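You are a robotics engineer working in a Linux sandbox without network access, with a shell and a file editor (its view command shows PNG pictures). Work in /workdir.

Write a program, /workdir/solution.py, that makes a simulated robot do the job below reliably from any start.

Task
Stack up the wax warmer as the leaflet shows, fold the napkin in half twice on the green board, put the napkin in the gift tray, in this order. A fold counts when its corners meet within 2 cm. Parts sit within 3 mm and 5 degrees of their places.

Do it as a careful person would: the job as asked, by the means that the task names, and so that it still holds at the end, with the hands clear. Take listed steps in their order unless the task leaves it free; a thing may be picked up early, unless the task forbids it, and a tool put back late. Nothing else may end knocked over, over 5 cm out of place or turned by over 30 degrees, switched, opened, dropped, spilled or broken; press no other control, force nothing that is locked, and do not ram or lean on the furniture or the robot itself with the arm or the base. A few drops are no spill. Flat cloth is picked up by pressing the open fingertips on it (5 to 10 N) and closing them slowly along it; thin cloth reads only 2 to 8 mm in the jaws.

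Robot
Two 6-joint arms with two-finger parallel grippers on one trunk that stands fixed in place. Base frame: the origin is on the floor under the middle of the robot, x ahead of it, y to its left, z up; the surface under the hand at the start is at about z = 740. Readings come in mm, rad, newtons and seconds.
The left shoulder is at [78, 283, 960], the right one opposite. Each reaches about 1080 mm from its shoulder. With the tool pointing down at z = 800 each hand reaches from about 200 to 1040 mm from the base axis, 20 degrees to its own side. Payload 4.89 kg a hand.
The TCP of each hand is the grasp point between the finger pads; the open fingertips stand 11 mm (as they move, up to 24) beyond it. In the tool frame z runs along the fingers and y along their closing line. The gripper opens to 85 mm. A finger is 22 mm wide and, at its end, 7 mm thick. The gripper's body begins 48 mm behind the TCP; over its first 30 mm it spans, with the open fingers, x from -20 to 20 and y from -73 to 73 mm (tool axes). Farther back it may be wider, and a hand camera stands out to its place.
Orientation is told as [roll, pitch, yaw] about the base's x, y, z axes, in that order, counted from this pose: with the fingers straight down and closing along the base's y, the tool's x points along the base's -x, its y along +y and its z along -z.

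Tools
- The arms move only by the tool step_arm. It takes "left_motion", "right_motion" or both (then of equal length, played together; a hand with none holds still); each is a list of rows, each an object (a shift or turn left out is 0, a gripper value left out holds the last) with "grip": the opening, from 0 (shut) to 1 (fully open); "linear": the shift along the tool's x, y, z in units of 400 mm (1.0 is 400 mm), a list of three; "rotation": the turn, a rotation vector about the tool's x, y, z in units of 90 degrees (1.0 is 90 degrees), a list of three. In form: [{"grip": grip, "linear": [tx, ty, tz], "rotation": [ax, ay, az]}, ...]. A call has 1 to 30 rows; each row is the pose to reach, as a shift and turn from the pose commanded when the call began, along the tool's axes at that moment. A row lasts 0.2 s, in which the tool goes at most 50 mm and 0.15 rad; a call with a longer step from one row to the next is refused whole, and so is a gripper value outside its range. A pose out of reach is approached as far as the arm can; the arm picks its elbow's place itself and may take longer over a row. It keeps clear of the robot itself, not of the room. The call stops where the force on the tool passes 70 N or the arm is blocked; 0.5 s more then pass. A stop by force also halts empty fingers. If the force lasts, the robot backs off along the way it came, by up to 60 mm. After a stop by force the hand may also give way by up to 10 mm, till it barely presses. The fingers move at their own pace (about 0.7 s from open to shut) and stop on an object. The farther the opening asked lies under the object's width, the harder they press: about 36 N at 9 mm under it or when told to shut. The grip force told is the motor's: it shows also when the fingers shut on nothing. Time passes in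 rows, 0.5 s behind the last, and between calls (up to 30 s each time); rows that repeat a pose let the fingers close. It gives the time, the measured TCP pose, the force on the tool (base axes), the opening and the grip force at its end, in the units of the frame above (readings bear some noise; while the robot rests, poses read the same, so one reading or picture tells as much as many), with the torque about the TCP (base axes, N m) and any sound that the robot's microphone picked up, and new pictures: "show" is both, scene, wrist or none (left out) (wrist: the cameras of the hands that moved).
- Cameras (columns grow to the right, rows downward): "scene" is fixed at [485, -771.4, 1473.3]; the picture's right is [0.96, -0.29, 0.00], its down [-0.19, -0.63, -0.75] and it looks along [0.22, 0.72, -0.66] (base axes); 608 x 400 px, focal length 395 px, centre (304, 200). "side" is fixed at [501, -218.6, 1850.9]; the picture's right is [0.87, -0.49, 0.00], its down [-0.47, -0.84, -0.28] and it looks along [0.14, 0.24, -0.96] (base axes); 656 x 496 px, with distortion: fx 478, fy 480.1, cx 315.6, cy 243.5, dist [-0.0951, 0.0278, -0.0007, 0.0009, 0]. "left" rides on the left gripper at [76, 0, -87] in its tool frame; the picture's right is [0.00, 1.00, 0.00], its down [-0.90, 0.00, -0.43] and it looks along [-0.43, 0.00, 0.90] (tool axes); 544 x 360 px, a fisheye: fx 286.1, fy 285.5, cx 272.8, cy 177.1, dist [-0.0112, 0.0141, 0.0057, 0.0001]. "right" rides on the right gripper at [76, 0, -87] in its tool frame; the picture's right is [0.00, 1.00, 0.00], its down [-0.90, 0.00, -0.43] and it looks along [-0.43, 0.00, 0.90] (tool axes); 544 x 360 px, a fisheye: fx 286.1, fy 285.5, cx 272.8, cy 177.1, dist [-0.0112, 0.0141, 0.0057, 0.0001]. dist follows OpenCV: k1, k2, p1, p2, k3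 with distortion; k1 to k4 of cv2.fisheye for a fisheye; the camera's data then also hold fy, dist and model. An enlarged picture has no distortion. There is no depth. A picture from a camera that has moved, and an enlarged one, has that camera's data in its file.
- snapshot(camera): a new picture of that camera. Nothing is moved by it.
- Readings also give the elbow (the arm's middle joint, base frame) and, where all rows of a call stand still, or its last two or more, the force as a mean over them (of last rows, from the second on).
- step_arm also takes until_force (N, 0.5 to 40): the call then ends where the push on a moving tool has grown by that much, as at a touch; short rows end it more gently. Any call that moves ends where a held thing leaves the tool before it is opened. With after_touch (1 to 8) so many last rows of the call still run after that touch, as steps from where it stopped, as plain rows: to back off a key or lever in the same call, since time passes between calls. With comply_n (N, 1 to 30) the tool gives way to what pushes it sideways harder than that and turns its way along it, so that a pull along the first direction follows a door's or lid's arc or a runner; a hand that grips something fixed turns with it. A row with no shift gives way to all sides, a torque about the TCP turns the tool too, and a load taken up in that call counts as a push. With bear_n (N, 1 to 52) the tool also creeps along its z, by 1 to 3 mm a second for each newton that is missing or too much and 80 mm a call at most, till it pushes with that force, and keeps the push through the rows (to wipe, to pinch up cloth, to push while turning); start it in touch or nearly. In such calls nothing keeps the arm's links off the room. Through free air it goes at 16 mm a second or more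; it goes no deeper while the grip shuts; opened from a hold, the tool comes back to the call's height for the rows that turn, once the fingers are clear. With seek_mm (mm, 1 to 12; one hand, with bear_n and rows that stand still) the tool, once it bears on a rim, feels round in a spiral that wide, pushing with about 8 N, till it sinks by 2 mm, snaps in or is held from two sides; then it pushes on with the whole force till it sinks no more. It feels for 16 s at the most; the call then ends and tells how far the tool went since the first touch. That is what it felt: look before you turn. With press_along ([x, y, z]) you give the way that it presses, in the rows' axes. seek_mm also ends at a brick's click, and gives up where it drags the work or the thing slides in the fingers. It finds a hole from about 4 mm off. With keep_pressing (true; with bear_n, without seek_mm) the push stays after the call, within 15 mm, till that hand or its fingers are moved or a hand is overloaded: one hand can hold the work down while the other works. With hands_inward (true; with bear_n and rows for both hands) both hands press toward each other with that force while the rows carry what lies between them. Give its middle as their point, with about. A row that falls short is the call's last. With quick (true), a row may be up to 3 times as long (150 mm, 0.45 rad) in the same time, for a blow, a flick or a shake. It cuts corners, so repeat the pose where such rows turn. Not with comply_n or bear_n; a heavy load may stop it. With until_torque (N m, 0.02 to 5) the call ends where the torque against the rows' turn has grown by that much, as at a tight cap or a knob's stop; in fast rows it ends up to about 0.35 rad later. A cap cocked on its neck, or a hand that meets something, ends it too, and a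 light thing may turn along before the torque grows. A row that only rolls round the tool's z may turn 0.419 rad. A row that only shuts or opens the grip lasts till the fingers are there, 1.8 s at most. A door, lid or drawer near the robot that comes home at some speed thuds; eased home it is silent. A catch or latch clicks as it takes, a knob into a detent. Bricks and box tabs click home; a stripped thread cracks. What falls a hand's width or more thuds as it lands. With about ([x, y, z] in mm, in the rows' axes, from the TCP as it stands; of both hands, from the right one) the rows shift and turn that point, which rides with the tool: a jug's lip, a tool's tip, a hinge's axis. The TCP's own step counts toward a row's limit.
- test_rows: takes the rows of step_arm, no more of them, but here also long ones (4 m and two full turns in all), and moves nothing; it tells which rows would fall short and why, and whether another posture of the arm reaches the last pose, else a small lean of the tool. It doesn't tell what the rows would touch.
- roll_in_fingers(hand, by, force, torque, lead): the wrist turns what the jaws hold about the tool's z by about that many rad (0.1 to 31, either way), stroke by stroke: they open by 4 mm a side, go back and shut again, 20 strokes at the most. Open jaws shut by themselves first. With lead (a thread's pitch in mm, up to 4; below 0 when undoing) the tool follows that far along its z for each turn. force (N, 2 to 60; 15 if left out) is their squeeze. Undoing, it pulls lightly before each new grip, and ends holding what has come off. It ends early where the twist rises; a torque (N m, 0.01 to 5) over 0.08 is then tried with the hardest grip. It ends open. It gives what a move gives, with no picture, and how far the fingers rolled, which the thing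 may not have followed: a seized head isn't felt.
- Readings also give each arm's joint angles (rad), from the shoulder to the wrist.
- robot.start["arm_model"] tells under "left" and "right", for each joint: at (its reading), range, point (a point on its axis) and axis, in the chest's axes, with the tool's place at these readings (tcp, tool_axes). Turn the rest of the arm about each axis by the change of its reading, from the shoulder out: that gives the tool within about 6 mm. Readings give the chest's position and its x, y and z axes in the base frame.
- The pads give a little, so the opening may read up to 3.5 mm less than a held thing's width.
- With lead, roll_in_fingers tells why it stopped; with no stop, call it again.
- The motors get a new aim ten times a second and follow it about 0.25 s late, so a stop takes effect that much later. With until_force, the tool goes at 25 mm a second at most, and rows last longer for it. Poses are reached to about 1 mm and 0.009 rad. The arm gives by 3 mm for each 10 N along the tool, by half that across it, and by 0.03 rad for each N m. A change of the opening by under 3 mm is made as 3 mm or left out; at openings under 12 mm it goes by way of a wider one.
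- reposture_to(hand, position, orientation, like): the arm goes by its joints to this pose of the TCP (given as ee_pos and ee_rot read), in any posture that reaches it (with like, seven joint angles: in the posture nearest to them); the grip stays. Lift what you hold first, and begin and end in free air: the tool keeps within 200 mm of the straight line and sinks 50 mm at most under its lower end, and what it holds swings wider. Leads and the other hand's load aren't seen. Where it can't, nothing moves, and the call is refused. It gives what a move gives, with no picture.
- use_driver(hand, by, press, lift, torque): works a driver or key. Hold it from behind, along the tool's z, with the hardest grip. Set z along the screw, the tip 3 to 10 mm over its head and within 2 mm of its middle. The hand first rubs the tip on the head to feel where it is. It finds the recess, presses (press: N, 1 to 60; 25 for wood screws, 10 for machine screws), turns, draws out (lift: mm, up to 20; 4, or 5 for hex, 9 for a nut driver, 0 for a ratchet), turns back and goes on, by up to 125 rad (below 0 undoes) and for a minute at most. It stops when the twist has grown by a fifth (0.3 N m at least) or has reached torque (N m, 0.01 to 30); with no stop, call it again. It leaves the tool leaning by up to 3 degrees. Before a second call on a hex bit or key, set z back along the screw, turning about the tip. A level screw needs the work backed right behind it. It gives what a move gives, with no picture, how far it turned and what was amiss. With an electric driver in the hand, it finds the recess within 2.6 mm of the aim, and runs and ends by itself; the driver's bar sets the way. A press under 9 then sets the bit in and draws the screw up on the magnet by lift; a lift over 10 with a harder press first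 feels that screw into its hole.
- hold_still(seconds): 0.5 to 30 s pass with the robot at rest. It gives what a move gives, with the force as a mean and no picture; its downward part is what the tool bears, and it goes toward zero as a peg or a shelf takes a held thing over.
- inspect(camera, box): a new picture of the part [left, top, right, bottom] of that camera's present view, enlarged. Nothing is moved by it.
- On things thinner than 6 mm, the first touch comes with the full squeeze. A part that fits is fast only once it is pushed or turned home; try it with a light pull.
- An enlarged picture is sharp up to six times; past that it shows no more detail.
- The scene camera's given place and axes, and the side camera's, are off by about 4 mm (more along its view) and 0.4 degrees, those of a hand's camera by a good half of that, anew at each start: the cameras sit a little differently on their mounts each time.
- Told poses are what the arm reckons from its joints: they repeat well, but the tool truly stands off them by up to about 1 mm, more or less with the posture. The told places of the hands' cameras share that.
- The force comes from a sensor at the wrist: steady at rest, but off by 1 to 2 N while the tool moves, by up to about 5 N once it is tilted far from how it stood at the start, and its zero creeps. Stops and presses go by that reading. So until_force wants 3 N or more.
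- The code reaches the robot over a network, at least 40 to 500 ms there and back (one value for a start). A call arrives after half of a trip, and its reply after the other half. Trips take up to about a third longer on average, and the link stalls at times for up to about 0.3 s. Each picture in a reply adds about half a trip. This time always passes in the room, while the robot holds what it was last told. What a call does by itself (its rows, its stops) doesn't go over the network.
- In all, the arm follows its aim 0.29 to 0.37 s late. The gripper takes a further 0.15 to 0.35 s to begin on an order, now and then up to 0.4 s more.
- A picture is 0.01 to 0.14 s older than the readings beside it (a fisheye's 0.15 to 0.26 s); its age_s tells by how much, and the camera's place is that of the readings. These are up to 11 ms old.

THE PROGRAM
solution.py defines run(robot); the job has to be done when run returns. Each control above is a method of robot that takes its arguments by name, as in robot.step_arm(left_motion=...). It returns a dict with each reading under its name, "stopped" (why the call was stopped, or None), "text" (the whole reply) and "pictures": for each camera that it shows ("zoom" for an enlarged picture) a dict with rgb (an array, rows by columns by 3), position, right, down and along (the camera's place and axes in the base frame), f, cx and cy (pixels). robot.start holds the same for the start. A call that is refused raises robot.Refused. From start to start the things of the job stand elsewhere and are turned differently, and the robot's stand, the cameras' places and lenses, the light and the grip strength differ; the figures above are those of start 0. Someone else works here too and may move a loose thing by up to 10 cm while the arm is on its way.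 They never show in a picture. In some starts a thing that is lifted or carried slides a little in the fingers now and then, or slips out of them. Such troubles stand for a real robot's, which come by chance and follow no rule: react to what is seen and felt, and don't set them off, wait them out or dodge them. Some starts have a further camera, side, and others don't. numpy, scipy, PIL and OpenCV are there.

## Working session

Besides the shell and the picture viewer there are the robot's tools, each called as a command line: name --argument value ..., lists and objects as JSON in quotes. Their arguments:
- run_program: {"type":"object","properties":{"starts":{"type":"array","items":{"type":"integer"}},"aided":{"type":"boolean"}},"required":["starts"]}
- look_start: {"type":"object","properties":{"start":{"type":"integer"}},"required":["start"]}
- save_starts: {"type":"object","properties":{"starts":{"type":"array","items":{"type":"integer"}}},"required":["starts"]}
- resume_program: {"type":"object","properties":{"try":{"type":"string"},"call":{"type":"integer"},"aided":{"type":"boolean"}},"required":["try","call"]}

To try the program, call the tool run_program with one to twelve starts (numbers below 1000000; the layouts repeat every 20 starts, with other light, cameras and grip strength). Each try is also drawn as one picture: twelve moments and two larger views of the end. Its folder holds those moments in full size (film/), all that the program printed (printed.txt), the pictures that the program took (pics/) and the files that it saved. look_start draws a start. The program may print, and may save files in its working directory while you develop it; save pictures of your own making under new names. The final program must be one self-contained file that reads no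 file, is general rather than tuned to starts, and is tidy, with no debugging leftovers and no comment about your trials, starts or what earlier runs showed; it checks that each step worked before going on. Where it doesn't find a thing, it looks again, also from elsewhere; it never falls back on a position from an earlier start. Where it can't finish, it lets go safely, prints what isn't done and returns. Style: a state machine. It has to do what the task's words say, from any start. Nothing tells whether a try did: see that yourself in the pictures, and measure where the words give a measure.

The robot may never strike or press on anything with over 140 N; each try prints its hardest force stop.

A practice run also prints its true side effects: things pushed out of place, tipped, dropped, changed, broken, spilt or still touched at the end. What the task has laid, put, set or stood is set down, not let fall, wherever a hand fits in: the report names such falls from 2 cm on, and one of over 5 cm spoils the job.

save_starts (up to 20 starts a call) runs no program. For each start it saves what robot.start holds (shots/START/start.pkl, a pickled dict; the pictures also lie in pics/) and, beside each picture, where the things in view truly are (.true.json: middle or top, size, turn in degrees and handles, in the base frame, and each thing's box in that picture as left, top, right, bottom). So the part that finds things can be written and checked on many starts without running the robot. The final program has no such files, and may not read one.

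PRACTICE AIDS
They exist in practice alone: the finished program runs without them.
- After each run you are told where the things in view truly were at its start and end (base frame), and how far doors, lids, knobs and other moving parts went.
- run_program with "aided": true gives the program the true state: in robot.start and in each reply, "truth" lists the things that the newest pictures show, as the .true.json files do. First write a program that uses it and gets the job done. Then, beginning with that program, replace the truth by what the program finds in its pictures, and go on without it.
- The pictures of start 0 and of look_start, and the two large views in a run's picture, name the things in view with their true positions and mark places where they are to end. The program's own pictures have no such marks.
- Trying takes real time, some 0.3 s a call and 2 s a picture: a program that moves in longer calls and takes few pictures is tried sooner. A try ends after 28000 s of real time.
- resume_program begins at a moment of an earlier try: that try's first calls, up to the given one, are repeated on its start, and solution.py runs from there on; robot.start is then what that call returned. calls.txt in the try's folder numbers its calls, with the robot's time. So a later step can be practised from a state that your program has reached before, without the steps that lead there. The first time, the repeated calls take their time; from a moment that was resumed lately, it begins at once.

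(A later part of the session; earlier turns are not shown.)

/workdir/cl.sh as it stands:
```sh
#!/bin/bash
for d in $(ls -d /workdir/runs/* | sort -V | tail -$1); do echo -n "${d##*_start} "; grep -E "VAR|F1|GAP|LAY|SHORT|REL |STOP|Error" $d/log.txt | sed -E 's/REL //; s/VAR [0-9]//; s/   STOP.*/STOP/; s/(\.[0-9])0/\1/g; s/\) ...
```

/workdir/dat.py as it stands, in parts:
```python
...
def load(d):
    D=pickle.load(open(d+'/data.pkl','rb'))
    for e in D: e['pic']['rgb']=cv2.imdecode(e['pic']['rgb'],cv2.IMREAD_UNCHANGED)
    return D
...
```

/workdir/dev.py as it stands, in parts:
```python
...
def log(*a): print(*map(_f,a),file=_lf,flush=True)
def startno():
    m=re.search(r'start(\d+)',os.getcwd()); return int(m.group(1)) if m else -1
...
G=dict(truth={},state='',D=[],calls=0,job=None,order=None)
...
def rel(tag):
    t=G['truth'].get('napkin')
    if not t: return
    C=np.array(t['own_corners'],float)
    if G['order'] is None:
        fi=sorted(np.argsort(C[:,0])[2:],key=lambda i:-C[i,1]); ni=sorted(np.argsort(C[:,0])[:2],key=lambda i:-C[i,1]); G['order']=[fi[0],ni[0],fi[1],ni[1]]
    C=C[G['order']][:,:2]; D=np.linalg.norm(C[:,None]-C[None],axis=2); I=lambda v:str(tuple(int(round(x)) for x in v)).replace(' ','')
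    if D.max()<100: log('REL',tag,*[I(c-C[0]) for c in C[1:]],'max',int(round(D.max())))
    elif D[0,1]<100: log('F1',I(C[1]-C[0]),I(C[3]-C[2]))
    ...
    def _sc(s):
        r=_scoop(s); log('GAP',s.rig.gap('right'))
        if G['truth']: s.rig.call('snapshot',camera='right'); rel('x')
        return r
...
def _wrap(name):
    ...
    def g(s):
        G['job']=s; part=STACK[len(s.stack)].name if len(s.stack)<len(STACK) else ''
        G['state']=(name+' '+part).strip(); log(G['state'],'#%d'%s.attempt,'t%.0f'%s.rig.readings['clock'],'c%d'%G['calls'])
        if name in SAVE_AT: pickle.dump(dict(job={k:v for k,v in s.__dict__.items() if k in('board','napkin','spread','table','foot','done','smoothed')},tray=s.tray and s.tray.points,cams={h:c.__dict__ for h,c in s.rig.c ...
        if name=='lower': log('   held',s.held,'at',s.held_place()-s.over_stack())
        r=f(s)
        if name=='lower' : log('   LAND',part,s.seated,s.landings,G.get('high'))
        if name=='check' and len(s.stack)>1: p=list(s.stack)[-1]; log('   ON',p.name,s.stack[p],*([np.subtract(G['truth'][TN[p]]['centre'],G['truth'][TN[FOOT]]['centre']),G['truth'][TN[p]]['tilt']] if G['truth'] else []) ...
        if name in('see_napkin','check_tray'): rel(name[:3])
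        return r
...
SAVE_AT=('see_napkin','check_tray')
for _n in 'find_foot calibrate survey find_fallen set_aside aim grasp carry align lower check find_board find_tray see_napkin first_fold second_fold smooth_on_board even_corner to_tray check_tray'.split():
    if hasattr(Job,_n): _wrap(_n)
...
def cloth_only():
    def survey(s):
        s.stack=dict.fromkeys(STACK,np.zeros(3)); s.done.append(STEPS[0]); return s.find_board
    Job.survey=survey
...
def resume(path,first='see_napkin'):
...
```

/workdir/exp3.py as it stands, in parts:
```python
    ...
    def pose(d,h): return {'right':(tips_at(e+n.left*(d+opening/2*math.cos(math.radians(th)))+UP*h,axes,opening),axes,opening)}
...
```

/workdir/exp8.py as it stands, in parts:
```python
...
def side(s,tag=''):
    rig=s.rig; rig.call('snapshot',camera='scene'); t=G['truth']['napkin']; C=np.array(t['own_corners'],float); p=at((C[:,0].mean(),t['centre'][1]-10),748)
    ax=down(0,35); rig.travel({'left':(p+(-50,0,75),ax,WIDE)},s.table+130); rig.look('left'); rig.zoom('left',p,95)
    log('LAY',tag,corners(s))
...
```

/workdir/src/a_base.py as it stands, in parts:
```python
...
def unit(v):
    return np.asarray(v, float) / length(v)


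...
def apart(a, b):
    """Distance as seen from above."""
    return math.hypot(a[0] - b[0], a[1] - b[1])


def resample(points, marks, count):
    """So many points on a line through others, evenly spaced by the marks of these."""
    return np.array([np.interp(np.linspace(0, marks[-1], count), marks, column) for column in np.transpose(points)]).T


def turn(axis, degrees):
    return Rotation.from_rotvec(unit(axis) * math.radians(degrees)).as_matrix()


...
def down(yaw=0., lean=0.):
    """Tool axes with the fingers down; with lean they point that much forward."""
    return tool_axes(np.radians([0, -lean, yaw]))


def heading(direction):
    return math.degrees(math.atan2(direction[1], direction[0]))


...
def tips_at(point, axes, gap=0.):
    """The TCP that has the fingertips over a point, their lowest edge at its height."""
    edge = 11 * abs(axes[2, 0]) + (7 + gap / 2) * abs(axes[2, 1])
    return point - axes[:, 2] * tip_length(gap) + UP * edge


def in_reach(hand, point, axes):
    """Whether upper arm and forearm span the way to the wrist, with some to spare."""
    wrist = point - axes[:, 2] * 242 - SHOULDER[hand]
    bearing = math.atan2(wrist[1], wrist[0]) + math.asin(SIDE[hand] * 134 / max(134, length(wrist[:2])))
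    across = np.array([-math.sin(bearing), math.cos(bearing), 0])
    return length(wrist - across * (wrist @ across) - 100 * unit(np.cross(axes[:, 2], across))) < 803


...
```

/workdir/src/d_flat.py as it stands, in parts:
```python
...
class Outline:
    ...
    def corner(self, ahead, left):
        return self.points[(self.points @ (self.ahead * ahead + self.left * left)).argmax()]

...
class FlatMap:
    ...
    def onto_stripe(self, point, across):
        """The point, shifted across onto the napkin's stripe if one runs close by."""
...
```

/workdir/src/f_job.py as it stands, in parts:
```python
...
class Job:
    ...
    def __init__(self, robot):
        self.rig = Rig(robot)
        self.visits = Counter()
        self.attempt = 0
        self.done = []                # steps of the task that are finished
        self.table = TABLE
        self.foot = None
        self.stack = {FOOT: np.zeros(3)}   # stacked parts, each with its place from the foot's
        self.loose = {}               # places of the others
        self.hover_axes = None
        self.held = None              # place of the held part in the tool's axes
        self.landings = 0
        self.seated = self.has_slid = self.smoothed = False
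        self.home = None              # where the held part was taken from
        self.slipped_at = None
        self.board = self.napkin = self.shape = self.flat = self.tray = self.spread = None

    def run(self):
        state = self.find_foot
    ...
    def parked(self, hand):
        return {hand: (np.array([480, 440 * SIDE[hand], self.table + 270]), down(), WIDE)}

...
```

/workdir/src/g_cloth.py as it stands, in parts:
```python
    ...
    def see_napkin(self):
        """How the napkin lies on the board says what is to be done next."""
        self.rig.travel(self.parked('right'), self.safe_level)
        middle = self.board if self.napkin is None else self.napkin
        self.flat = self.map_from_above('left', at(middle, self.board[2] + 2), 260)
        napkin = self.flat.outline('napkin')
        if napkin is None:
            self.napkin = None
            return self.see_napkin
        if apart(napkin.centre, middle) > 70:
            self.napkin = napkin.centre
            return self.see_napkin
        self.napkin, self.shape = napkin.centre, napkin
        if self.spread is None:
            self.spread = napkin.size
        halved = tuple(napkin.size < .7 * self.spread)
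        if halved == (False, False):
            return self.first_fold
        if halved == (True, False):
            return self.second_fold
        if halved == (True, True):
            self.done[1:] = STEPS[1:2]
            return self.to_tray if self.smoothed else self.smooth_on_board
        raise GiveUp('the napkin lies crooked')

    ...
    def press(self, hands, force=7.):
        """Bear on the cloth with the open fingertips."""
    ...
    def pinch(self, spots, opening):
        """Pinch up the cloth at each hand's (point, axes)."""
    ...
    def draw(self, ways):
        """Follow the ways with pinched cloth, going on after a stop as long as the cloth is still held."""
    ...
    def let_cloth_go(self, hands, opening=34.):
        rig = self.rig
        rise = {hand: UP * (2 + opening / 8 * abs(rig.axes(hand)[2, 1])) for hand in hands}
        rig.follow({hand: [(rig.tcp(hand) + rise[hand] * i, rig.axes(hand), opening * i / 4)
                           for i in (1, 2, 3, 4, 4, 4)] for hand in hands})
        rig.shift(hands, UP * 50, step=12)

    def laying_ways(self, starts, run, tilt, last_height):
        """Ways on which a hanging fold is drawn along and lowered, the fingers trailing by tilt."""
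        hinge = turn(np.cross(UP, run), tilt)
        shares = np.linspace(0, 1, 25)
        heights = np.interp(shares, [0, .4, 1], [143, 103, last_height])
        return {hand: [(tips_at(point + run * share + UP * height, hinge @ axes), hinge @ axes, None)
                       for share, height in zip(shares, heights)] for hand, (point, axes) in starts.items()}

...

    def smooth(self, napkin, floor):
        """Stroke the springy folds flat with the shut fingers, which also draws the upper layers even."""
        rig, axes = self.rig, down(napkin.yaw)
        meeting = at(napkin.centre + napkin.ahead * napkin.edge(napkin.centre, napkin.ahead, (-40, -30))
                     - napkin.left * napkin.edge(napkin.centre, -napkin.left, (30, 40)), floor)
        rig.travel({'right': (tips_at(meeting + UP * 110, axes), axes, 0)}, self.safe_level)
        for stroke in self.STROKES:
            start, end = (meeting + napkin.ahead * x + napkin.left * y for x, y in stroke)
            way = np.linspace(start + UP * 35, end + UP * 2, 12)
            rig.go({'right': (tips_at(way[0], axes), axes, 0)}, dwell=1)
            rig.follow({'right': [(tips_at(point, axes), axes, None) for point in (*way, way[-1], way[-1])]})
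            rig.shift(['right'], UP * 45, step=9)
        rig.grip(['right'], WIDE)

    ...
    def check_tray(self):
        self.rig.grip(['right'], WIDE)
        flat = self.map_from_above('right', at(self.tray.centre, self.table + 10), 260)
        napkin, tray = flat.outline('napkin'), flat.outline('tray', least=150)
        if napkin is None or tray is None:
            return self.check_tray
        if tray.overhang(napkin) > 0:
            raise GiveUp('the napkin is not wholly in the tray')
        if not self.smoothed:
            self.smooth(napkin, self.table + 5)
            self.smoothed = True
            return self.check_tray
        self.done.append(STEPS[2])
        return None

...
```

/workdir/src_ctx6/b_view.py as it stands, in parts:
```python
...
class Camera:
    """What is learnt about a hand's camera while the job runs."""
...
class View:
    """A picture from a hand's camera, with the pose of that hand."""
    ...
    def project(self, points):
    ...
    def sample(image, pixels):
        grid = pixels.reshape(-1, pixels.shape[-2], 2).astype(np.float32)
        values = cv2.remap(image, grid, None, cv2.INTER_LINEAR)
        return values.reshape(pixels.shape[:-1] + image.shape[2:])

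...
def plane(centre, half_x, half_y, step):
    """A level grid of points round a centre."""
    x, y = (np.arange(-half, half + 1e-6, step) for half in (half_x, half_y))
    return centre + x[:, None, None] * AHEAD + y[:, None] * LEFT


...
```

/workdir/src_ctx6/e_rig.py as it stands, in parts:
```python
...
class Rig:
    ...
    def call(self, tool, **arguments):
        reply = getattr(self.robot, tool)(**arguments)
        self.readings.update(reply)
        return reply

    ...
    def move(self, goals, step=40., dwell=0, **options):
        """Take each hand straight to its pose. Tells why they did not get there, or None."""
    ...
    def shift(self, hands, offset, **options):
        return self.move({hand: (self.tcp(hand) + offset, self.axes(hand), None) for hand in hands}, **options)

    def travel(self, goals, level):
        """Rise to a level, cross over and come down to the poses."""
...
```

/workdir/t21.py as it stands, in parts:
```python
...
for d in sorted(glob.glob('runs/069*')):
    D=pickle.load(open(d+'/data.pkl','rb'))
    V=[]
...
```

View /workdir/runs/071_start1106/film.png

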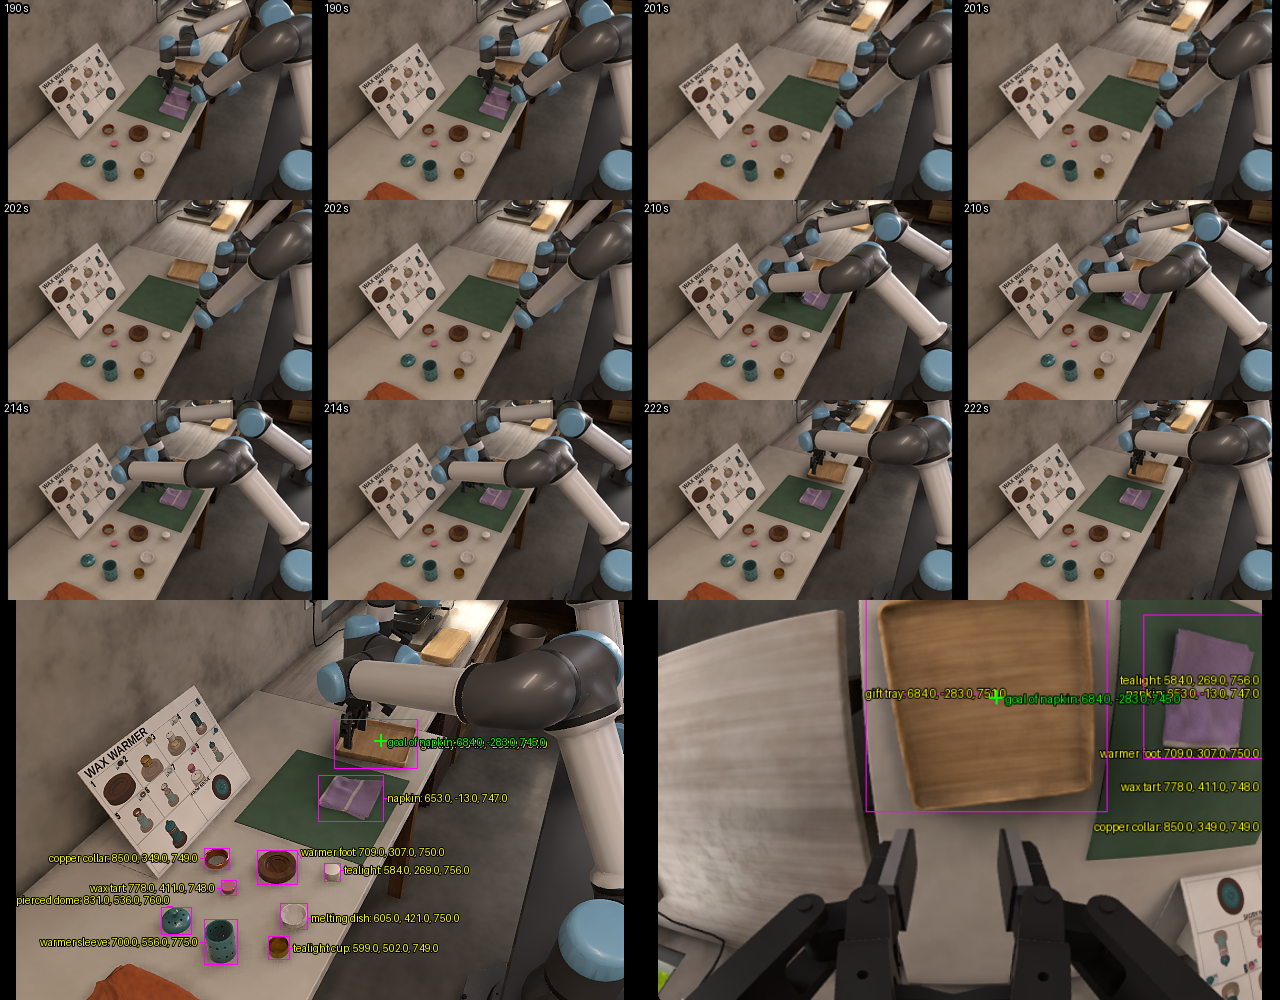

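```bash
cd /workdir; cp -r src src_ctx8; python3 - <<'EOF'
import re
p='src/g_cloth.py'; s=open(p).read()
a=s.index("    def laying_ways"); b=s.index("    def smooth(self")
new='''    def hang(self, spots):
        """Lift the pinched line until both halves hang."""
        for height, step in ((40, 6), (150, 12)):
            self.rig.go({hand: (tips_at(point + UP * height, axes), axes, None)
                         for hand, (point, axes) in spots.items()}, step=step)

    def ways_of_fold(self, half, leans, stations, step=9):
        """Ways of the hands that hold a fold by its ends, through stations of its middle.

        A station is (x, y, height over the board, heading in which the fold leads, how far the fingers trail).
        """
        stations = np.array(stations, float)
        legs = np.diff(stations, axis=0)
        marks = np.cumsum([0, *np.maximum(np.linalg.norm(legs[:, :3], axis=1), 2.2 * np.abs(legs[:, 3:]).max(1))])
        ways = {hand: [] for hand in HANDS}
        for x, y, height, course, tilt in resample(stations, marks, int(marks[-1] / step) + 2):
            for hand in HANDS:
                axes = turn(UP, course) @ turn(LEFT, tilt) @ leans[hand]
                point = turn(UP, course) @ LEFT * SIDE[hand] * half + (x, y, self.board[2] + 1 + height)
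                ways[hand].append((tips_at(point, axes), axes, None))
        return ways

    def lay(self, choices):
        """Draw the hanging fold along the first ways that are in reach, and let it go."""
        ways = next((ways for ways in choices
                     if all(in_reach(hand, *pose[:2]) for hand in ways for pose in ways[hand])), choices[-1])
        self.rig.go({hand: way[0] for hand, way in ways.items()}, step=12, dwell=4)
        self.draw({hand: way[1:] for hand, way in ways.items()})
        self.let_cloth_go(HANDS)

    # ------------------------------------------------------------ folding

    def first_fold(self):
        """Take the middles of the left and right edges; the fold comes to lie on the far side."""
        napkin, level = self.shape, self.board[2] + 1
        middles = {hand: at(napkin.corner(1, SIDE[hand]) + napkin.corner(-1, SIDE[hand]), 2 * level) / 2
                   for hand in HANDS}
        across = unit(middles['left'] - middles['right'])
        middles = {hand: middles[hand] + napkin.ahead * shift for hand, shift in zip(HANDS, (2.3, .5))}
        spots = {hand: (middle + across * SIDE[hand] * (napkin.edge(middle, across * SIDE[hand]) - 17),
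                        down(heading(across))) for hand, middle in middles.items()}
        self.rig.travel({hand: (tips_at(point + UP * 130, axes), axes, None) for hand, (point, axes) in spots.items()},
                        self.safe_level)
        if self.pinch(spots, 40):
            half, leans = apart(spots['left'][0], spots['right'][0]) / 2, dict.fromkeys(HANDS, down(90))
            x, y = np.clip(480, self.board[0] - 180, self.board[0] - 100), self.board[1] - 15
            self.hang(spots)
            self.lay([self.ways_of_fold(half, leans, [(x + run, y, height, 0, tilt) for run, height in
                                                      ((0, 143), (60, 103), (150, 7))], 8.7)
                      for tilt in range(30, -1, -5)])
            self.napkin = at((x + 85, y), level)
        return self.see_napkin

    def second_fold(self):
        """Take both ends of the strip's middle line, and draw it back onto the board over the table's edge.

        The edge combs the four layers straight; lowered onto the board, their corners would catch and curl.
        """
        rig, strip, level = self.rig, self.shape, self.board[2] + 3
        spots, leans = {}, {}
        for hand, end, inset, lean in (('right', 1, 12, -4), ('left', -1, 20, 24)):
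            outward = strip.ahead * end
            inside = self.flat.onto_stripe(strip.centre + outward * (strip.size[0] / 2 - 20), strip.left)
            point = inside + outward * (strip.edge(inside, outward, (-20, 20)) - inset)
            spots[hand], leans[hand] = (at(point, level), down(strip.yaw, lean)), down(-90, lean)
        above = {hand: (tips_at(point + UP * 110, axes), axes, None) for hand, (point, axes) in spots.items()}
        rig.travel({**above, 'left': (above['left'][0] + LEFT * 200 + UP * 60, *above['left'][1:])}, self.safe_level)
        rig.go(above)
        if self.pinch(spots, 42):
            left, right = spots['left'][0], spots['right'][0]
            half, edge, y = apart(left, right) / 2, self.board[0] - 215, self.board[1] - 50
            self.hang(spots)
            self.draw(self.ways_of_fold(half, leans, [(*(left + right)[:2] / 2, 152, 90 + strip.yaw, 0),
                                                      (edge - 45, y, 150, 0, 0), (edge - 45, y, H2, 0, 0)], 12))
            self.lay([self.ways_of_fold(half, leans, [(edge - 45, y, H2, 0, 0), (edge, y, H2, 0, tilt),
                                                      (edge + 175, y, H2, 0, tilt), (edge + 205, y, 10, 0, tilt)])
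                      for tilt in range(T2, -1, -5)])
            self.napkin, self.facing = at((edge + 130, y), level), 0
            rig.go({hand: (rig.tcp(hand) + (0, 100 * SIDE[hand], 110), down(), None) for hand in HANDS})
        return self.see_napkin

    def turn_to_tray(self):
        """Slide the folded napkin round under the fingertips, till its second fold faces the tray."""
        rig, napkin, opening = self.rig, self.shape, 70
        self.facing += (napkin.yaw - self.facing + 45) % 90 - 45
        start, axes = at(napkin.centre, self.board[2] + 3), down(self.facing + 45)
        goal = at((np.clip(self.tray.centre[0], self.board[0] - 80, self.board[0]), self.board[1] - 20), start[2])
        rig.travel(self.parked('left'), self.safe_level)
        rig.travel({'right': (tips_at(start + UP * 100, axes), axes, opening)}, self.safe_level)
        rig.go({'right': (tips_at(start + UP * 8, axes, opening), axes, opening)}, step=25, dwell=2)
        self.press(['right'], 8)
        rig.move({'right': (rig.tcp('right') + goal - start - UP * 2, down(-45), None)}, step=8, dwell=2)
        rig.shift(['right'], UP * 60, step=12)
        self.napkin, self.facing = goal, -90
        return self.see_napkin

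'''
s=s[:a]+new+s[b:]
s=s.replace("""            return self.to_tray if self.smoothed else self.smooth_on_board
""","""            if self.facing != -90 or abs(napkin.yaw) > 15:
                return self.turn_to_tray
            return self.to_tray if self.smoothed else self.smooth_on_board
""")
s=s.replace("""        if not self.smoothed:
            self.smooth(napkin, self.table + 5)
            self.smoothed = True
            return self.check_tray
""","")
open(p,'w').write(s)
p='src/f_job.py'; s=open(p).read()
s=s.replace("""self.tray = self.spread = None
""","""self.tray = self.spread = None
        self.facing = 0               # heading in which the second fold faces
""")
open(p,'w').write(s)
p='dev.py'; s=open(p).read()
s=s.replace("smooth_on_board even_corner","smooth_on_board turn_to_tray even_corner").replace("'done','smoothed')","'done','smoothed','facing')")
s=s.replace("""    C=C[G['order']][:,:2]; D=""","""    C=(C[G['order']]@turn(UP,90+G['job'].facing if np.ptp(C,axis=0).max()<100 else 0))[:,:2]; D=""")
open(p,'w').write(s)
EOF
cat > solution.py <<'EOF'
import glob,sys
exec(''.join(open(f).read() for f in sorted(glob.glob('/workdir/src/*.py'))))
exec(open('/workdir/dev.py').read())
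H2=20; T2=30
cloth_only()
EOF
python3 - <<'EOF'
import glob
exec(''.join(open(f).read() for f in sorted(glob.glob('/workdir/src/*.py'))))
print(np.abs(turn(UP,-90)@turn(AHEAD,-30)@down(0,24)-turn(LEFT,30)@down(-90,24)).max(), (turn(LEFT,30)@down(90))[:,2], np.abs(turn(np.cross(UP,AHEAD),30)-turn(LEFT,30)).max())
print(np.abs(turn(UP,95)@down(-90,24)-down(5,24)).max(), turn(UP,90)@LEFT)
EOF
```

```text
2.220446049250313e-16 [-0.5        0.        -0.8660254] 0.0
2.220446049250313e-16 [-1.00000000e+00  2.22044605e-16  0.00000000e+00]
```

```bash
cd /workdir; sed -i 's/((40, 6), (150, 12))/((40, 6), (146, 12))/; s/\/ 2, 152, 90/\/ 2, 148, 90/; s/(edge - 45, y, 150, 0, 0)/(edge - 45, y, 148, 0, 0)/' src/g_cloth.py; grep -n "148\|146" src/g_cloth.py
```

```text
111:        for height, step in ((40, 6), (146, 12)):
181:            self.draw(self.ways_of_fold(half, leans, [(*(left + right)[:2] / 2, 148, 90 + strip.yaw, 0),
182:                                                      (edge - 45, y, 148, 0, 0), (edge - 45, y, H2, 0, 0)], 12))
```

run_program --starts '[1122,1123,1124,1125,1129,1138]' --aided true

```text
start 1122: the program ran to its end; ended at 349 s after 182 calls; force stops 0; side effects: none; picture: runs/072_start1122/film.png
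truly, at the start (base frame, mm): warmer foot middle [743.0, 181.0, 750.0], turned 16.0 degrees; tealight cup middle [598.0, 156.0, 749.0], turned 165.0 degrees; tealight middle [848.0, 404.0, 756.0], turned -18.0 degrees; warmer sleeve middle [710.0, 287.0, 775.0], turned -91.0 degrees; copper collar middle [896.0, 222.0, 749.0], turned 101.0 degrees; melting dish middle [928.0, 312.0, 750.0], turned 38.0 degrees; wax tart middle [628.0, 260.0, 748.0], turned 148.0 degrees; pierced dome middle [624.0, 411.0, 760.0], turned 13.0 degrees; napkin middle [749.0, -82.0, 744.0], its own corners [[588.0, 46.0, 745.0], [619.0, -233.0, 745.0], [902.0, -206.0, 745.0], [870.0, 74.0, 745.0]], 100% lying open; green board top [760.0, -70.0, 744.0], turned -90.0 degrees; gift tray top [684.0, -377.0, 745.0], turned -92.0 degrees; gift tray middle [684.0, -377.0, 751.0], turned -92.0 degrees
truly, at the end (base frame, mm): warmer foot middle [743.0, 181.0, 750.0], turned 16.0 degrees; tealight cup middle [598.0, 156.0, 749.0], turned 165.0 degrees; tealight middle [848.0, 404.0, 756.0], turned -18.0 degrees; warmer sleeve middle [710.0, 287.0, 775.0], turned -91.0 degrees; copper collar middle [896.0, 222.0, 749.0], turned 101.0 degrees; melting dish middle [928.0, 312.0, 750.0], turned 38.0 degrees; wax tart middle [628.0, 260.0, 748.0], turned 148.0 degrees; pierced dome middle [624.0, 411.0, 760.0], turned 13.0 degrees; napkin middle [690.0, -375.0, 749.0], its own corners [[772.0, -316.0, 746.0], [761.0, -326.0, 749.0], [754.0, -306.0, 749.0], [760.0, -307.0, 746.0]], 27% lying open; green board top [760.0, -70.0, 744.0], turned -90.0 degrees; gift tray top [684.0, -377.0, 745.0], turned -92.0 degrees; gift tray middle [684.0, -377.0, 751.0], turned -92.0 degrees
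Done: stack the wax warmer
Done: fold the napkin twice
Done: put the napkin in the gift tray

start 1123: the program ran to its end; ended at 465 s after 288 calls; force stops 0; side effects: none; picture: runs/072_start1123/film.png
truly, at the start (base frame, mm): warmer foot middle [571.0, 376.0, 750.0], turned 90.0 degrees; tealight cup middle [702.0, 510.0, 749.0], turned -157.0 degrees; tealight middle [561.0, 591.0, 756.0], turned 104.0 degrees; warmer sleeve middle [860.0, 506.0, 775.0], turned -115.0 degrees; copper collar middle [678.0, 359.0, 749.0], turned -174.0 degrees; melting dish middle [797.0, 358.0, 750.0], turned -168.0 degrees; wax tart middle [631.0, 508.0, 748.0], turned -3.0 degrees; pierced dome middle [765.0, 609.0, 760.0], turned 167.0 degrees; napkin middle [693.0, 104.0, 744.0], its own corners [[541.0, 243.0, 745.0], [553.0, -38.0, 745.0], [837.0, -30.0, 745.0], [824.0, 251.0, 745.0]], 100% lying open; green board top [710.0, 80.0, 744.0], turned -90.0 degrees; gift tray top [722.0, -231.0, 745.0], turned -90.0 degrees; gift tray middle [722.0, -231.0, 751.0], turned -90.0 degrees; wax tablet middle [705.0, 820.0, 789.0], turned -82.0 degrees; folded class t-shirt middle [752.0, 827.0, 771.0], turned -89.0 degrees; folded class t-shirt middle [744.0, 819.0, 750.0], turned -91.0 degrees
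truly, at the end (base frame, mm): warmer foot middle [571.0, 376.0, 750.0], turned 90.0 degrees; tealight cup middle [702.0, 510.0, 749.0], turned -157.0 degrees; tealight middle [561.0, 591.0, 756.0], turned 104.0 degrees; warmer sleeve middle [860.0, 506.0, 775.0], turned -115.0 degrees; copper collar middle [678.0, 359.0, 749.0], turned -174.0 degrees; melting dish middle [797.0, 358.0, 750.0], turned -168.0 degrees; wax tart middle [631.0, 508.0, 748.0], turned -3.0 degrees; pierced dome middle [765.0, 609.0, 760.0], turned 167.0 degrees; napkin middle [708.0, -208.0, 750.0], its own corners [[793.0, -136.0, 758.0], [793.0, -157.0, 749.0], [679.0, -137.0, 791.0], [673.0, -111.0, 776.0]], 33% lying open; green board top [710.0, 80.0, 744.0], turned -90.0 degrees; gift tray top [722.0, -231.0, 745.0], turned -90.0 degrees; gift tray middle [722.0, -231.0, 751.0], turned -90.0 degrees
Stopped: no success in the step "check tray".
Done: stack the wax warmer
Done: fold the napkin twice
NOT DONE: put the napkin in the gift tray

start 1124: the program ran to its end; ended at 437 s after 223 calls; force stops 0; side effects: none; picture: runs/072_start1124/film.png
truly, at the start (base frame, mm): warmer foot middle [710.0, 198.0, 750.0], turned -101.0 degrees; tealight cup middle [586.0, 279.0, 749.0], turned 157.0 degrees; tealight middle [853.0, 237.0, 756.0], turned 144.0 degrees; warmer sleeve middle [808.0, 434.0, 775.0], turned -10.0 degrees; copper collar middle [771.0, 308.0, 749.0], turned -12.0 degrees; melting dish middle [863.0, 341.0, 750.0], turned 36.0 degrees; wax tart middle [526.0, 217.0, 748.0], turned 88.0 degrees; pierced dome middle [598.0, 404.0, 760.0], turned 116.0 degrees; napkin middle [735.0, -79.0, 744.0], its own corners [[593.0,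 70.0, 745.0], [585.0, -211.0, 745.0], [869.0, -223.0, 745.0], [876.0, 58.0, 745.0]], 100% lying open; green board top [710.0, -70.0, 744.0], turned -90.0 degrees; gift tray top [743.0, -371.0, 745.0], turned -91.0 degrees; warmer leaflet middle [1050.0, 100.0, 873.0], turned -85.0 degrees; gift tray middle [743.0, -371.0, 751.0], turned -91.0 degrees; wax tablet middle [705.0, 670.0, 789.0], turned -82.0 degrees; folded class t-shirt middle [752.0, 677.0, 771.0], turned -89.0 degrees; folded class t-shirt middle [744.0, 669.0, 750.0], turned -91.0 degrees
truly, at the end (base frame, mm): warmer foot middle [673.0, 233.0, 750.0], turned -101.0 degrees; tealight cup middle [586.0, 279.0, 749.0], turned 157.0 degrees; tealight middle [853.0, 237.0, 756.0], turned 144.0 degrees; warmer sleeve middle [808.0, 434.0, 775.0], turned -10.0 degrees; copper collar middle [771.0, 308.0, 749.0], turned -12.0 degrees; melting dish middle [863.0, 341.0, 750.0], turned 36.0 degrees; wax tart middle [526.0, 217.0, 748.0], turned 88.0 degrees; pierced dome middle [598.0, 404.0, 760.0], turned 116.0 degrees; napkin middle [740.0, -365.0, 748.0], its own corners [[813.0, -292.0, 746.0], [819.0, -321.0, 746.0], [797.0, -291.0, 750.0], [804.0, -291.0, 747.0]], 27% lying open; green board top [710.0, -70.0, 744.0], turned -90.0 degrees; gift tray top [743.0, -371.0, 745.0], turned -91.0 degrees; gift tray middle [743.0, -371.0, 751.0], turned -91.0 degrees; wax tablet middle [705.0, 670.0, 789.0], turned -82.0 degrees; folded class t-shirt middle [752.0, 677.0, 771.0], turned -89.0 degrees; folded class t-shirt middle [744.0, 669.0, 750.0], turned -91.0 degrees
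Done: stack the wax warmer
Done: fold the napkin twice
Done: put the napkin in the gift tray

start 1125: the program ran to its end; ended at 348 s after 184 calls; force stops 0; side effects: none; picture: runs/072_start1125/film.png
truly, at the start (base frame, mm): warmer foot middle [593.0, 191.0, 750.0], turned -23.0 degrees; tealight cup middle [488.0, 136.0, 749.0], turned 76.0 degrees; tealight middle [547.0, 314.0, 756.0], turned 45.0 degrees; warmer sleeve middle [652.0, 431.0, 775.0], turned 28.0 degrees; copper collar middle [773.0, 224.0, 749.0], turned -44.0 degrees; melting dish middle [819.0, 115.0, 750.0], turned -3.0 degrees; wax tart middle [730.0, 115.0, 748.0], turned -89.0 degrees; pierced dome middle [810.0, 401.0, 760.0], turned -162.0 degrees; napkin middle [630.0, -131.0, 744.0], its own corners [[488.0, 18.0, 745.0], [481.0, -263.0, 745.0], [764.0, -275.0, 745.0], [771.0, 6.0, 745.0]], 100% lying open; green board top [660.0, -120.0, 744.0], turned -90.0 degrees; gift tray top [609.0, -428.0, 745.0], turned -96.0 degrees; gift tray middle [609.0, -428.0, 751.0], turned -96.0 degrees
truly, at the end (base frame, mm): warmer foot middle [593.0, 191.0, 750.0], turned -23.0 degrees; tealight cup middle [488.0, 136.0, 749.0], turned 76.0 degrees; tealight middle [547.0, 314.0, 756.0], turned 45.0 degrees; warmer sleeve middle [652.0, 431.0, 775.0], turned 28.0 degrees; copper collar middle [773.0, 224.0, 749.0], turned -44.0 degrees; melting dish middle [819.0, 115.0, 750.0], turned -3.0 degrees; wax tart middle [730.0, 115.0, 748.0], turned -89.0 degrees; pierced dome middle [810.0, 401.0, 760.0], turned -162.0 degrees; napkin middle [604.0, -422.0, 749.0], its own corners [[681.0, -350.0, 746.0], [675.0, -372.0, 749.0], [665.0, -356.0, 750.0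], [672.0, -353.0, 747.0]], 26% lying open; green board top [660.0, -120.0, 744.0], turned -90.0 degrees; gift tray top [609.0, -428.0, 745.0], turned -96.0 degrees; gift tray middle [609.0, -428.0, 751.0], turned -96.0 degrees; wax tablet middle [655.0, 620.0, 789.0], turned -82.0 degrees; folded class t-shirt middle [702.0, 627.0, 771.0], turned -89.0 degrees; folded class t-shirt middle [694.0, 619.0, 750.0], turned -91.0 degrees
Done: stack the wax warmer
Done: fold the napkin twice
Done: put the napkin in the gift tray

start 1129: the program ran to its end; ended at 557 s after 279 calls; force stops 0; side effects: none; picture: runs/072_start1129/film.png
truly, at the start (base frame, mm): warmer foot middle [758.0, 332.0, 750.0], turned -146.0 degrees; tealight cup middle [597.0, 308.0, 749.0], turned -103.0 degrees; tealight middle [688.0, 456.0, 756.0], turned -16.0 degrees; warmer sleeve middle [624.0, 563.0, 775.0], turned -122.0 degrees; copper collar middle [879.0, 326.0, 749.0], turned 35.0 degrees; melting dish middle [921.0, 452.0, 750.0], turned -92.0 degrees; wax tart middle [628.0, 374.0, 748.0], turned 143.0 degrees; pierced dome middle [803.0, 498.0, 760.0], turned 72.0 degrees; napkin middle [762.0, 63.0, 744.0], its own corners [[623.0, 215.0, 745.0], [610.0, -66.0, 745.0], [893.0, -84.0, 745.0], [906.0, 197.0, 745.0]], 100% lying open; green board top [760.0, 80.0, 744.0], turned -90.0 degrees; gift tray top [696.0, -245.0, 745.0], turned -94.0 degrees; gift tray middle [696.0, -245.0, 751.0], turned -94.0 degrees
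truly, at the end (base frame, mm): warmer foot middle [758.0, 332.0, 750.0], turned -146.0 degrees; tealight cup middle [597.0, 308.0, 749.0], turned -103.0 degrees; tealight middle [688.0, 456.0, 756.0], turned -16.0 degrees; warmer sleeve middle [624.0, 563.0, 775.0], turned -122.0 degrees; copper collar middle [879.0, 326.0, 749.0], turned 35.0 degrees; melting dish middle [921.0, 452.0, 750.0], turned -92.0 degrees; wax tart middle [628.0, 374.0, 748.0], turned 143.0 degrees; pierced dome middle [803.0, 498.0, 760.0], turned 72.0 degrees; napkin middle [688.0, -233.0, 748.0], its own corners [[771.0, -166.0, 746.0], [763.0, -186.0, 748.0], [740.0, -165.0, 750.0], [763.0, -166.0, 747.0]], 29% lying open; green board top [760.0, 80.0, 744.0], turned -90.0 degrees; gift tray top [696.0, -245.0, 745.0], turned -94.0 degrees; gift tray middle [696.0, -245.0, 751.0], turned -94.0 degrees
Done: stack the wax warmer
Done: fold the napkin twice
Done: put the napkin in the gift tray

start 1138: the program ran to its end; ended at 346 s after 181 calls; force stops 0; side effects: none; picture: runs/072_start1138/film.png
truly, at the start (base frame, mm): warmer foot middle [787.0, 152.0, 750.0], turned -175.0 degrees; tealight cup middle [673.0, 221.0, 749.0], turned -147.0 degrees; tealight middle [641.0, 112.0, 756.0], turned -147.0 degrees; warmer sleeve middle [771.0, 295.0, 775.0], turned -40.0 degrees; copper collar middle [903.0, 151.0, 749.0], turned 38.0 degrees; melting dish middle [876.0, 260.0, 750.0], turned -8.0 degrees; wax tart middle [644.0, 378.0, 748.0], turned 50.0 degrees; pierced dome middle [782.0, 400.0, 760.0], turned -101.0 degrees; napkin middle [784.0, -141.0, 744.0], its own corners [[636.0, 3.0, 745.0], [640.0, -279.0, 745.0], [923.0, -280.0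, 745.0], [920.0, 1.0, 745.0]], 100% lying open; green board top [760.0, -120.0, 744.0], turned -90.0 degrees; gift tray top [781.0, -430.0, 745.0], turned -95.0 degrees; gift tray middle [781.0, -430.0, 751.0], turned -95.0 degrees; wax tablet middle [755.0, 620.0, 789.0], turned -82.0 degrees; folded class t-shirt middle [802.0, 627.0, 771.0], turned -89.0 degrees
truly, at the end (base frame, mm): warmer foot middle [787.0, 152.0, 750.0], turned -175.0 degrees; tealight cup middle [673.0, 221.0, 749.0], turned -147.0 degrees; tealight middle [641.0, 112.0, 756.0], turned -147.0 degrees; warmer sleeve middle [771.0, 295.0, 775.0], turned -40.0 degrees; copper collar middle [903.0, 151.0, 749.0], turned 38.0 degrees; melting dish middle [876.0, 260.0, 750.0], turned -8.0 degrees; wax tart middle [644.0, 378.0, 748.0], turned 50.0 degrees; pierced dome middle [782.0, 400.0, 760.0], turned -101.0 degrees; napkin middle [778.0, -430.0, 748.0], its own corners [[857.0, -365.0, 746.0], [845.0, -372.0, 749.0], [841.0, -361.0, 749.0], [848.0, -363.0, 746.0]], 28% lying open; green board top [760.0, -120.0, 744.0], turned -90.0 degrees; gift tray top [781.0, -430.0, 745.0], turned -95.0 degrees; wax tablet middle [755.0, 620.0, 789.0], turned -82.0 degrees; gift tray middle [781.0, -430.0, 751.0], turned -95.0 degrees; folded class t-shirt middle [802.0, 627.0, 771.0], turned -89.0 degrees; folded class t-shirt middle [794.0, 619.0, 750.0], turned -91.0 degrees
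Done: stack the wax warmer
Done: fold the napkin twice
Done: put the napkin in the gift tray
```

```bash
cd /workdir; ./cl.sh 6 500
```

```text
1122 g1.9 1.9|   SHORT left (741.4,40.5,911.1)(742.8,40.0,934.6)|F1 (-5,3)(-1,3)|g4.0 4.7|(12,-6)(-4,1)(0,-6)=17|STOP|(12,-6)(-4,0)(1,-6)=17|(12,-6)(-4,-1)(2,-8)=17|g1.9|x (12,-6)(-4,0)(1,-12)=17|che (12,-9)(-6,1)(1,-19)=21|
1123 g2.0 2.0|F1 (-5,3)(-2,3)|g3.5 8.8|STOP|g1.5|
1124 g5.7 2.1|F1 (-8,3)(0,3)|g4.4 5.2|(11,-2)(-5,2)(1,-2)=16|STOP|(11,-1)(-5,3)(1,-2)=16|(10,-2)(-5,1)(4,-7)=15|g1.6|x (10,-1)(-5,1)(4,-8)=15|che (9,-1)(-7,0)(15,-30)=37|
1125 g1.9 1.9|F1 (-5,3)(1,3)|g1.6 5.1|(10,-2)(-7,5)(-2,0)=18|STOP|(10,-1)(-7,4)(-1,0)=18|(10,-2)(-5,3)(3,-6)=16|g1.9|x (9,-2)(-6,3)(2,-6)=16|che (9,3)(-7,-3)(3,-19)=23|
1129 g1.9 1.9|F1 (-5,3)(-2,2)|g8.0 5.1|(10,-4)(-24,1)(-11,-1)=34|STOP|(10,-5)(-23,3)(-11,-1)=34|(10,-5)(-22,2)(-7,-6)=33|g0.0|x (10,-6)(-23,1)(-8,-6)=34|(10,-6)(-23,1)(-8,-6)=34|(10,-5)(-22,1)(-5,-8)=33|g0.0|x (9,-6)(-23,1)(-5,-7)=33|(9,-5)(-23,2)(-5,-7)=33|(10,-6)(-22,2)(-4,-9)=33|g1.6|x (10,-6)(-22,2)(-4,-10)=33|che (8,0)(-23,1)(0,-20)=31|
1138 g2.1 4.7|   SHORT left (740.9,-9.1,912.0)(742.1,-10.0,935.2)|F1 (-5,2)(0,3)|g5.2 5.7|(9,-1)(-7,1)(-2,0)=16|STOP|(9,-1)(-6,1)(-1,0)=15|(8,-1)(-7,1)(2,-6)=15|STOP|g9.1|x (8,-1)(-7,1)(2,-7)=15|che (9,-2)(-7,2)(-3,-9)=16|
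```

```bash
cd /workdir; grep -h STOP runs/072*/log.txt | cut -c1-200; sed -n '/second_fold/,$p' runs/072_start1123/log.txt | head -40 | cut -c1-120; cat mont.py
```

```text
   STOP stopped in row 4 (right hand): the held thing left the tool; the commanded pose is now the measured one
   STOP stopped in row 4 (right hand): the held thing left the tool; the commanded pose is now the measured one
   STOP stopped in row 4 (right hand): the held thing left the tool; the commanded pose is now the measured one
   STOP stopped in row 4 (right hand): the held thing left the tool; the commanded pose is now the measured one
   STOP stopped in row 4 (right hand): the held thing left the tool; the commanded pose is now the measured one
   STOP stopped in row 4 (right hand): the held thing left the tool; the commanded pose is now the measured one
   STOP stopped in row 6 (right hand): the held thing left the tool; the commanded pose is now the measured one
second_fold #0 t149 c85
GAP 3.50 8.80
see_napkin #2 t207 c105
   outline napkin (629.8,7.7,745.7) (189.1,182.1) -2.53
turn_to_tray #0 t216 c112
   STOP stopped in row 4 (right hand): the held thing left the tool; the commanded pose is now the measured one
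see_napkin #0 t239 c123
   outline napkin (715.0,55.9,745.7) (180.0,185.6) 2.89
smooth_on_board #0 t252 c131
see_napkin #1 t284 c144
   outline napkin (720.0,48.4,745.7) (181.2,186.2) -2.99
to_tray #0 t298 c152
   outline tray (719.0,-233.0,759.7) (216.0,196.0) 0.00
GAP 1.50
check_tray #0 t341 c172
   outline napkin (709.3,-200.2,749.7) (178.7,192.4) 4.62
   outline tray none
check_tray #1 t351 c180
   outline napkin (709.1,-200.8,749.7) (178.5,192.3) 4.30
   outline tray none
check_tray #2 t358 c187
   outline napkin (709.4,-199.7,749.7) (178.7,193.0) 4.66
   outline tray none
check_tray #3 t366 c194
   outline napkin (708.9,-199.6,749.7) (179.6,193.1) 4.66
   outline tray none
check_tray #4 t373 c201
   outline napkin (709.9,-201.0,749.7) (179.5,191.9) 4.59
   outline tray none
check_tray #5 t380 c208
   outline napkin (709.3,-200.2,749.7) (178.7,192.4) 4.62
   outline tray none
check_tray #6 t387 c215
   outline napkin (709.1,-200.3,749.7) (178.5,192.5) 4.30
   outline tray none
check_tray #7 t394 c222
   outline napkin (709.8,-199.7,749.7) (179.6,193.0) 4.62
   outline tray none
check_tray #8 t402 c229
   outline napkin (709.4,-199.5,749.7) (178.7,193.1) 4.62
import sys,cv2,numpy as np,os
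def mont(files,out,cols=3,w=540,labels=None):
    ims=[]
    for i,f in enumerate(files):
        im=cv2.imread(f) if isinstance(f,str) else f
        k=w/im.shape[1]; im=cv2.resize(im,None,fx=k,fy=k,interpolation=cv2.INTER_AREA if k<1 else cv2.INTER_CUBIC)
        lab=labels[i] if labels else (os.path.basename(f)[:-4] if isinstance(f,str) else str(i))
        cv2.putText(im,lab,(3,16),0,0.55,(0,255,255),1); ims.append(im[:,:w])
    rows=[]
    for i in range(0,len(ims),cols):
        r=ims[i:i+cols]; h=max(x.shape[0] for x in r)
        c=np.zeros((h,w*cols,3),np.uint8)
        for j,x in enumerate(r): c[:x.shape[0],j*w:j*w+x.shape[1]]=x
        rows.append(c)
    cv2.imwrite(out,np.vstack(rows))
if __name__=='__main__':
    mont(sys.argv[4:],sys.argv[1],int(sys.argv[2]),int(sys.argv[3]))
```

```bash
cd /workdir; cat > t23.py <<'EOF'
import glob,pickle,sys
exec(''.join(open(f).read() for f in sorted(glob.glob('/workdir/src/*.py'))))
rows=[]
for d in sorted(glob.glob('runs/%s*'%sys.argv[1])):
    D=pickle.load(open(d+'/data.pkl','rb')); E=[e for e in D if e['tag'].startswith(('see_napkin','check_tray'))][2::2]; ims=[]
    for e in (E[:4]+E[-1:]):
        c=Camera(); c.mount,c.table_colour=e['cam']; P=dict(e['pic']); P['rgb']=cv2.imdecode(P['rgb'],1); v=View(P,*e['pose'],e['gap'],c)
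        g=plane(at(e['truth']['napkin']['centre'],747),110,110,1.1)
        ims.append(v.sample(v.picture['rgb'],v.project(g))[::-1,::-1,::-1].copy())
    cv2.putText(ims[0],d[-4:],(5,15),0,.5,(0,255,255)); rows.append(np.vstack((ims+[0*ims[0]]*5)[:5]))
cv2.imwrite('view/q.png',np.hstack(rows))
EOF
python3 t23.py 072
```

```text
(no output)
```

View /workdir/view/q.png

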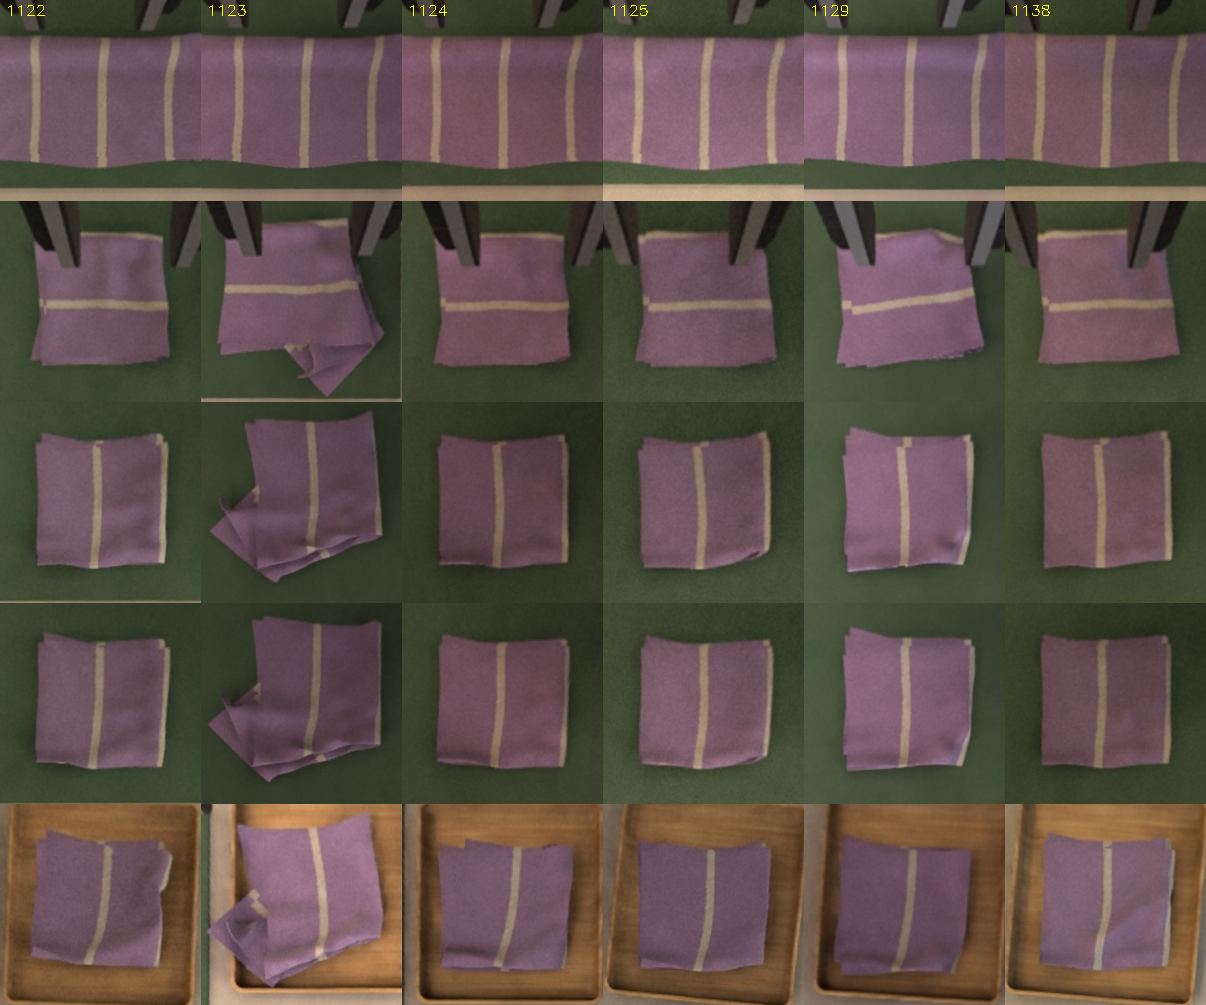

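```bash
cd /workdir; sed -n 93,106p runs/072_start1123/calls.txt | cut -c1-100; ls runs/072_start1123/*.pkl; cat > solution.py <<'EOF'
import glob,sys
exec(''.join(open(f).read() for f in sorted(glob.glob('/workdir/src/*.py'))))
exec(open('/workdir/dev.py').read())
H2=20; T2=30
_fw=Rig.follow
def fw(s,ways,**k):
    n=len(next(iter(ways.values())))
    if n<20: return _fw(s,ways,**k)
    for a in range(0,n,CH):
        r=_fw(s,{h:w[a:a+CH] for h,w in ways.items()},**k); s.call('snapshot',camera='scene'); tip=s.tcp('left')+s.axes('left')[:,2]*24
        log('LAY',a,tip.round(),*[str(tuple(int(v) for v in c)).replace(' ','') for c in np.array(G['truth']['napkin']['own_corners'])[G['order']]],s.gap('left'))
    return r
Rig.follow=fw; CH=8
def go_on(self):
    rig=self.rig; tips={h:rig.tcp(h)+rig.axes(h)[:,2]*24 for h in HANDS}; left,right=tips['left'],tips['right']; leans=dict(right=down(-90,-4),left=down(-90,24))
    half, edge, y = apart(left, right) / 2, self.board[0] - 215, self.board[1] - 50
    self.draw(self.ways_of_fold(half, leans, [(*(left + right)[:2] / 2, 148, 90, 0),(edge - 45, y, 148, 0, 0), (edge - 45, y, H2, 0, 0)], 12))
    self.lay([self.ways_of_fold(half, leans, [(edge - 45, y, H2, 0, 0), (edge, y, H2, 0, 30),(edge + 175, y, H2, 0, 30), (edge + 205, y, 10, 0, 30)])])
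Job.go_on=go_on; Job.withdraw=lambda s:None
resume(glob.glob('/workdir/runs/072_start%d/state7*.pkl'%startno())[0],'go_on')
EOF
```

```text
93 166.8 s step_arm
94 168.5 s step_arm
95 177.2 s step_arm
96 179.1 s step_arm
97 181.2 s step_arm
98 184.0 s step_arm
99 190.5 s step_arm
100 192.3 s step_arm
101 199.0 s step_arm
102 199.9 s step_arm
103 201.8 s step_arm
104 203.6 s step_arm
105 207.1 s step_arm
106 209.8 s step_arm
runs/072_start1123/data.pkl
runs/072_start1123/state105.pkl
runs/072_start1123/state123.pkl
runs/072_start1123/state144.pkl
runs/072_start1123/state172.pkl
runs/072_start1123/state180.pkl
runs/072_start1123/state187.pkl
runs/072_start1123/state194.pkl
runs/072_start1123/state201.pkl
runs/072_start1123/state208.pkl
runs/072_start1123/state215.pkl
runs/072_start1123/state222.pkl
runs/072_start1123/state229.pkl
runs/072_start1123/state236.pkl
runs/072_start1123/state243.pkl
runs/072_start1123/state250.pkl
runs/072_start1123/state257.pkl
runs/072_start1123/state264.pkl
runs/072_start1123/state271.pkl
runs/072_start1123/state278.pkl
runs/072_start1123/state54.pkl
runs/072_start1123/state76.pkl
```

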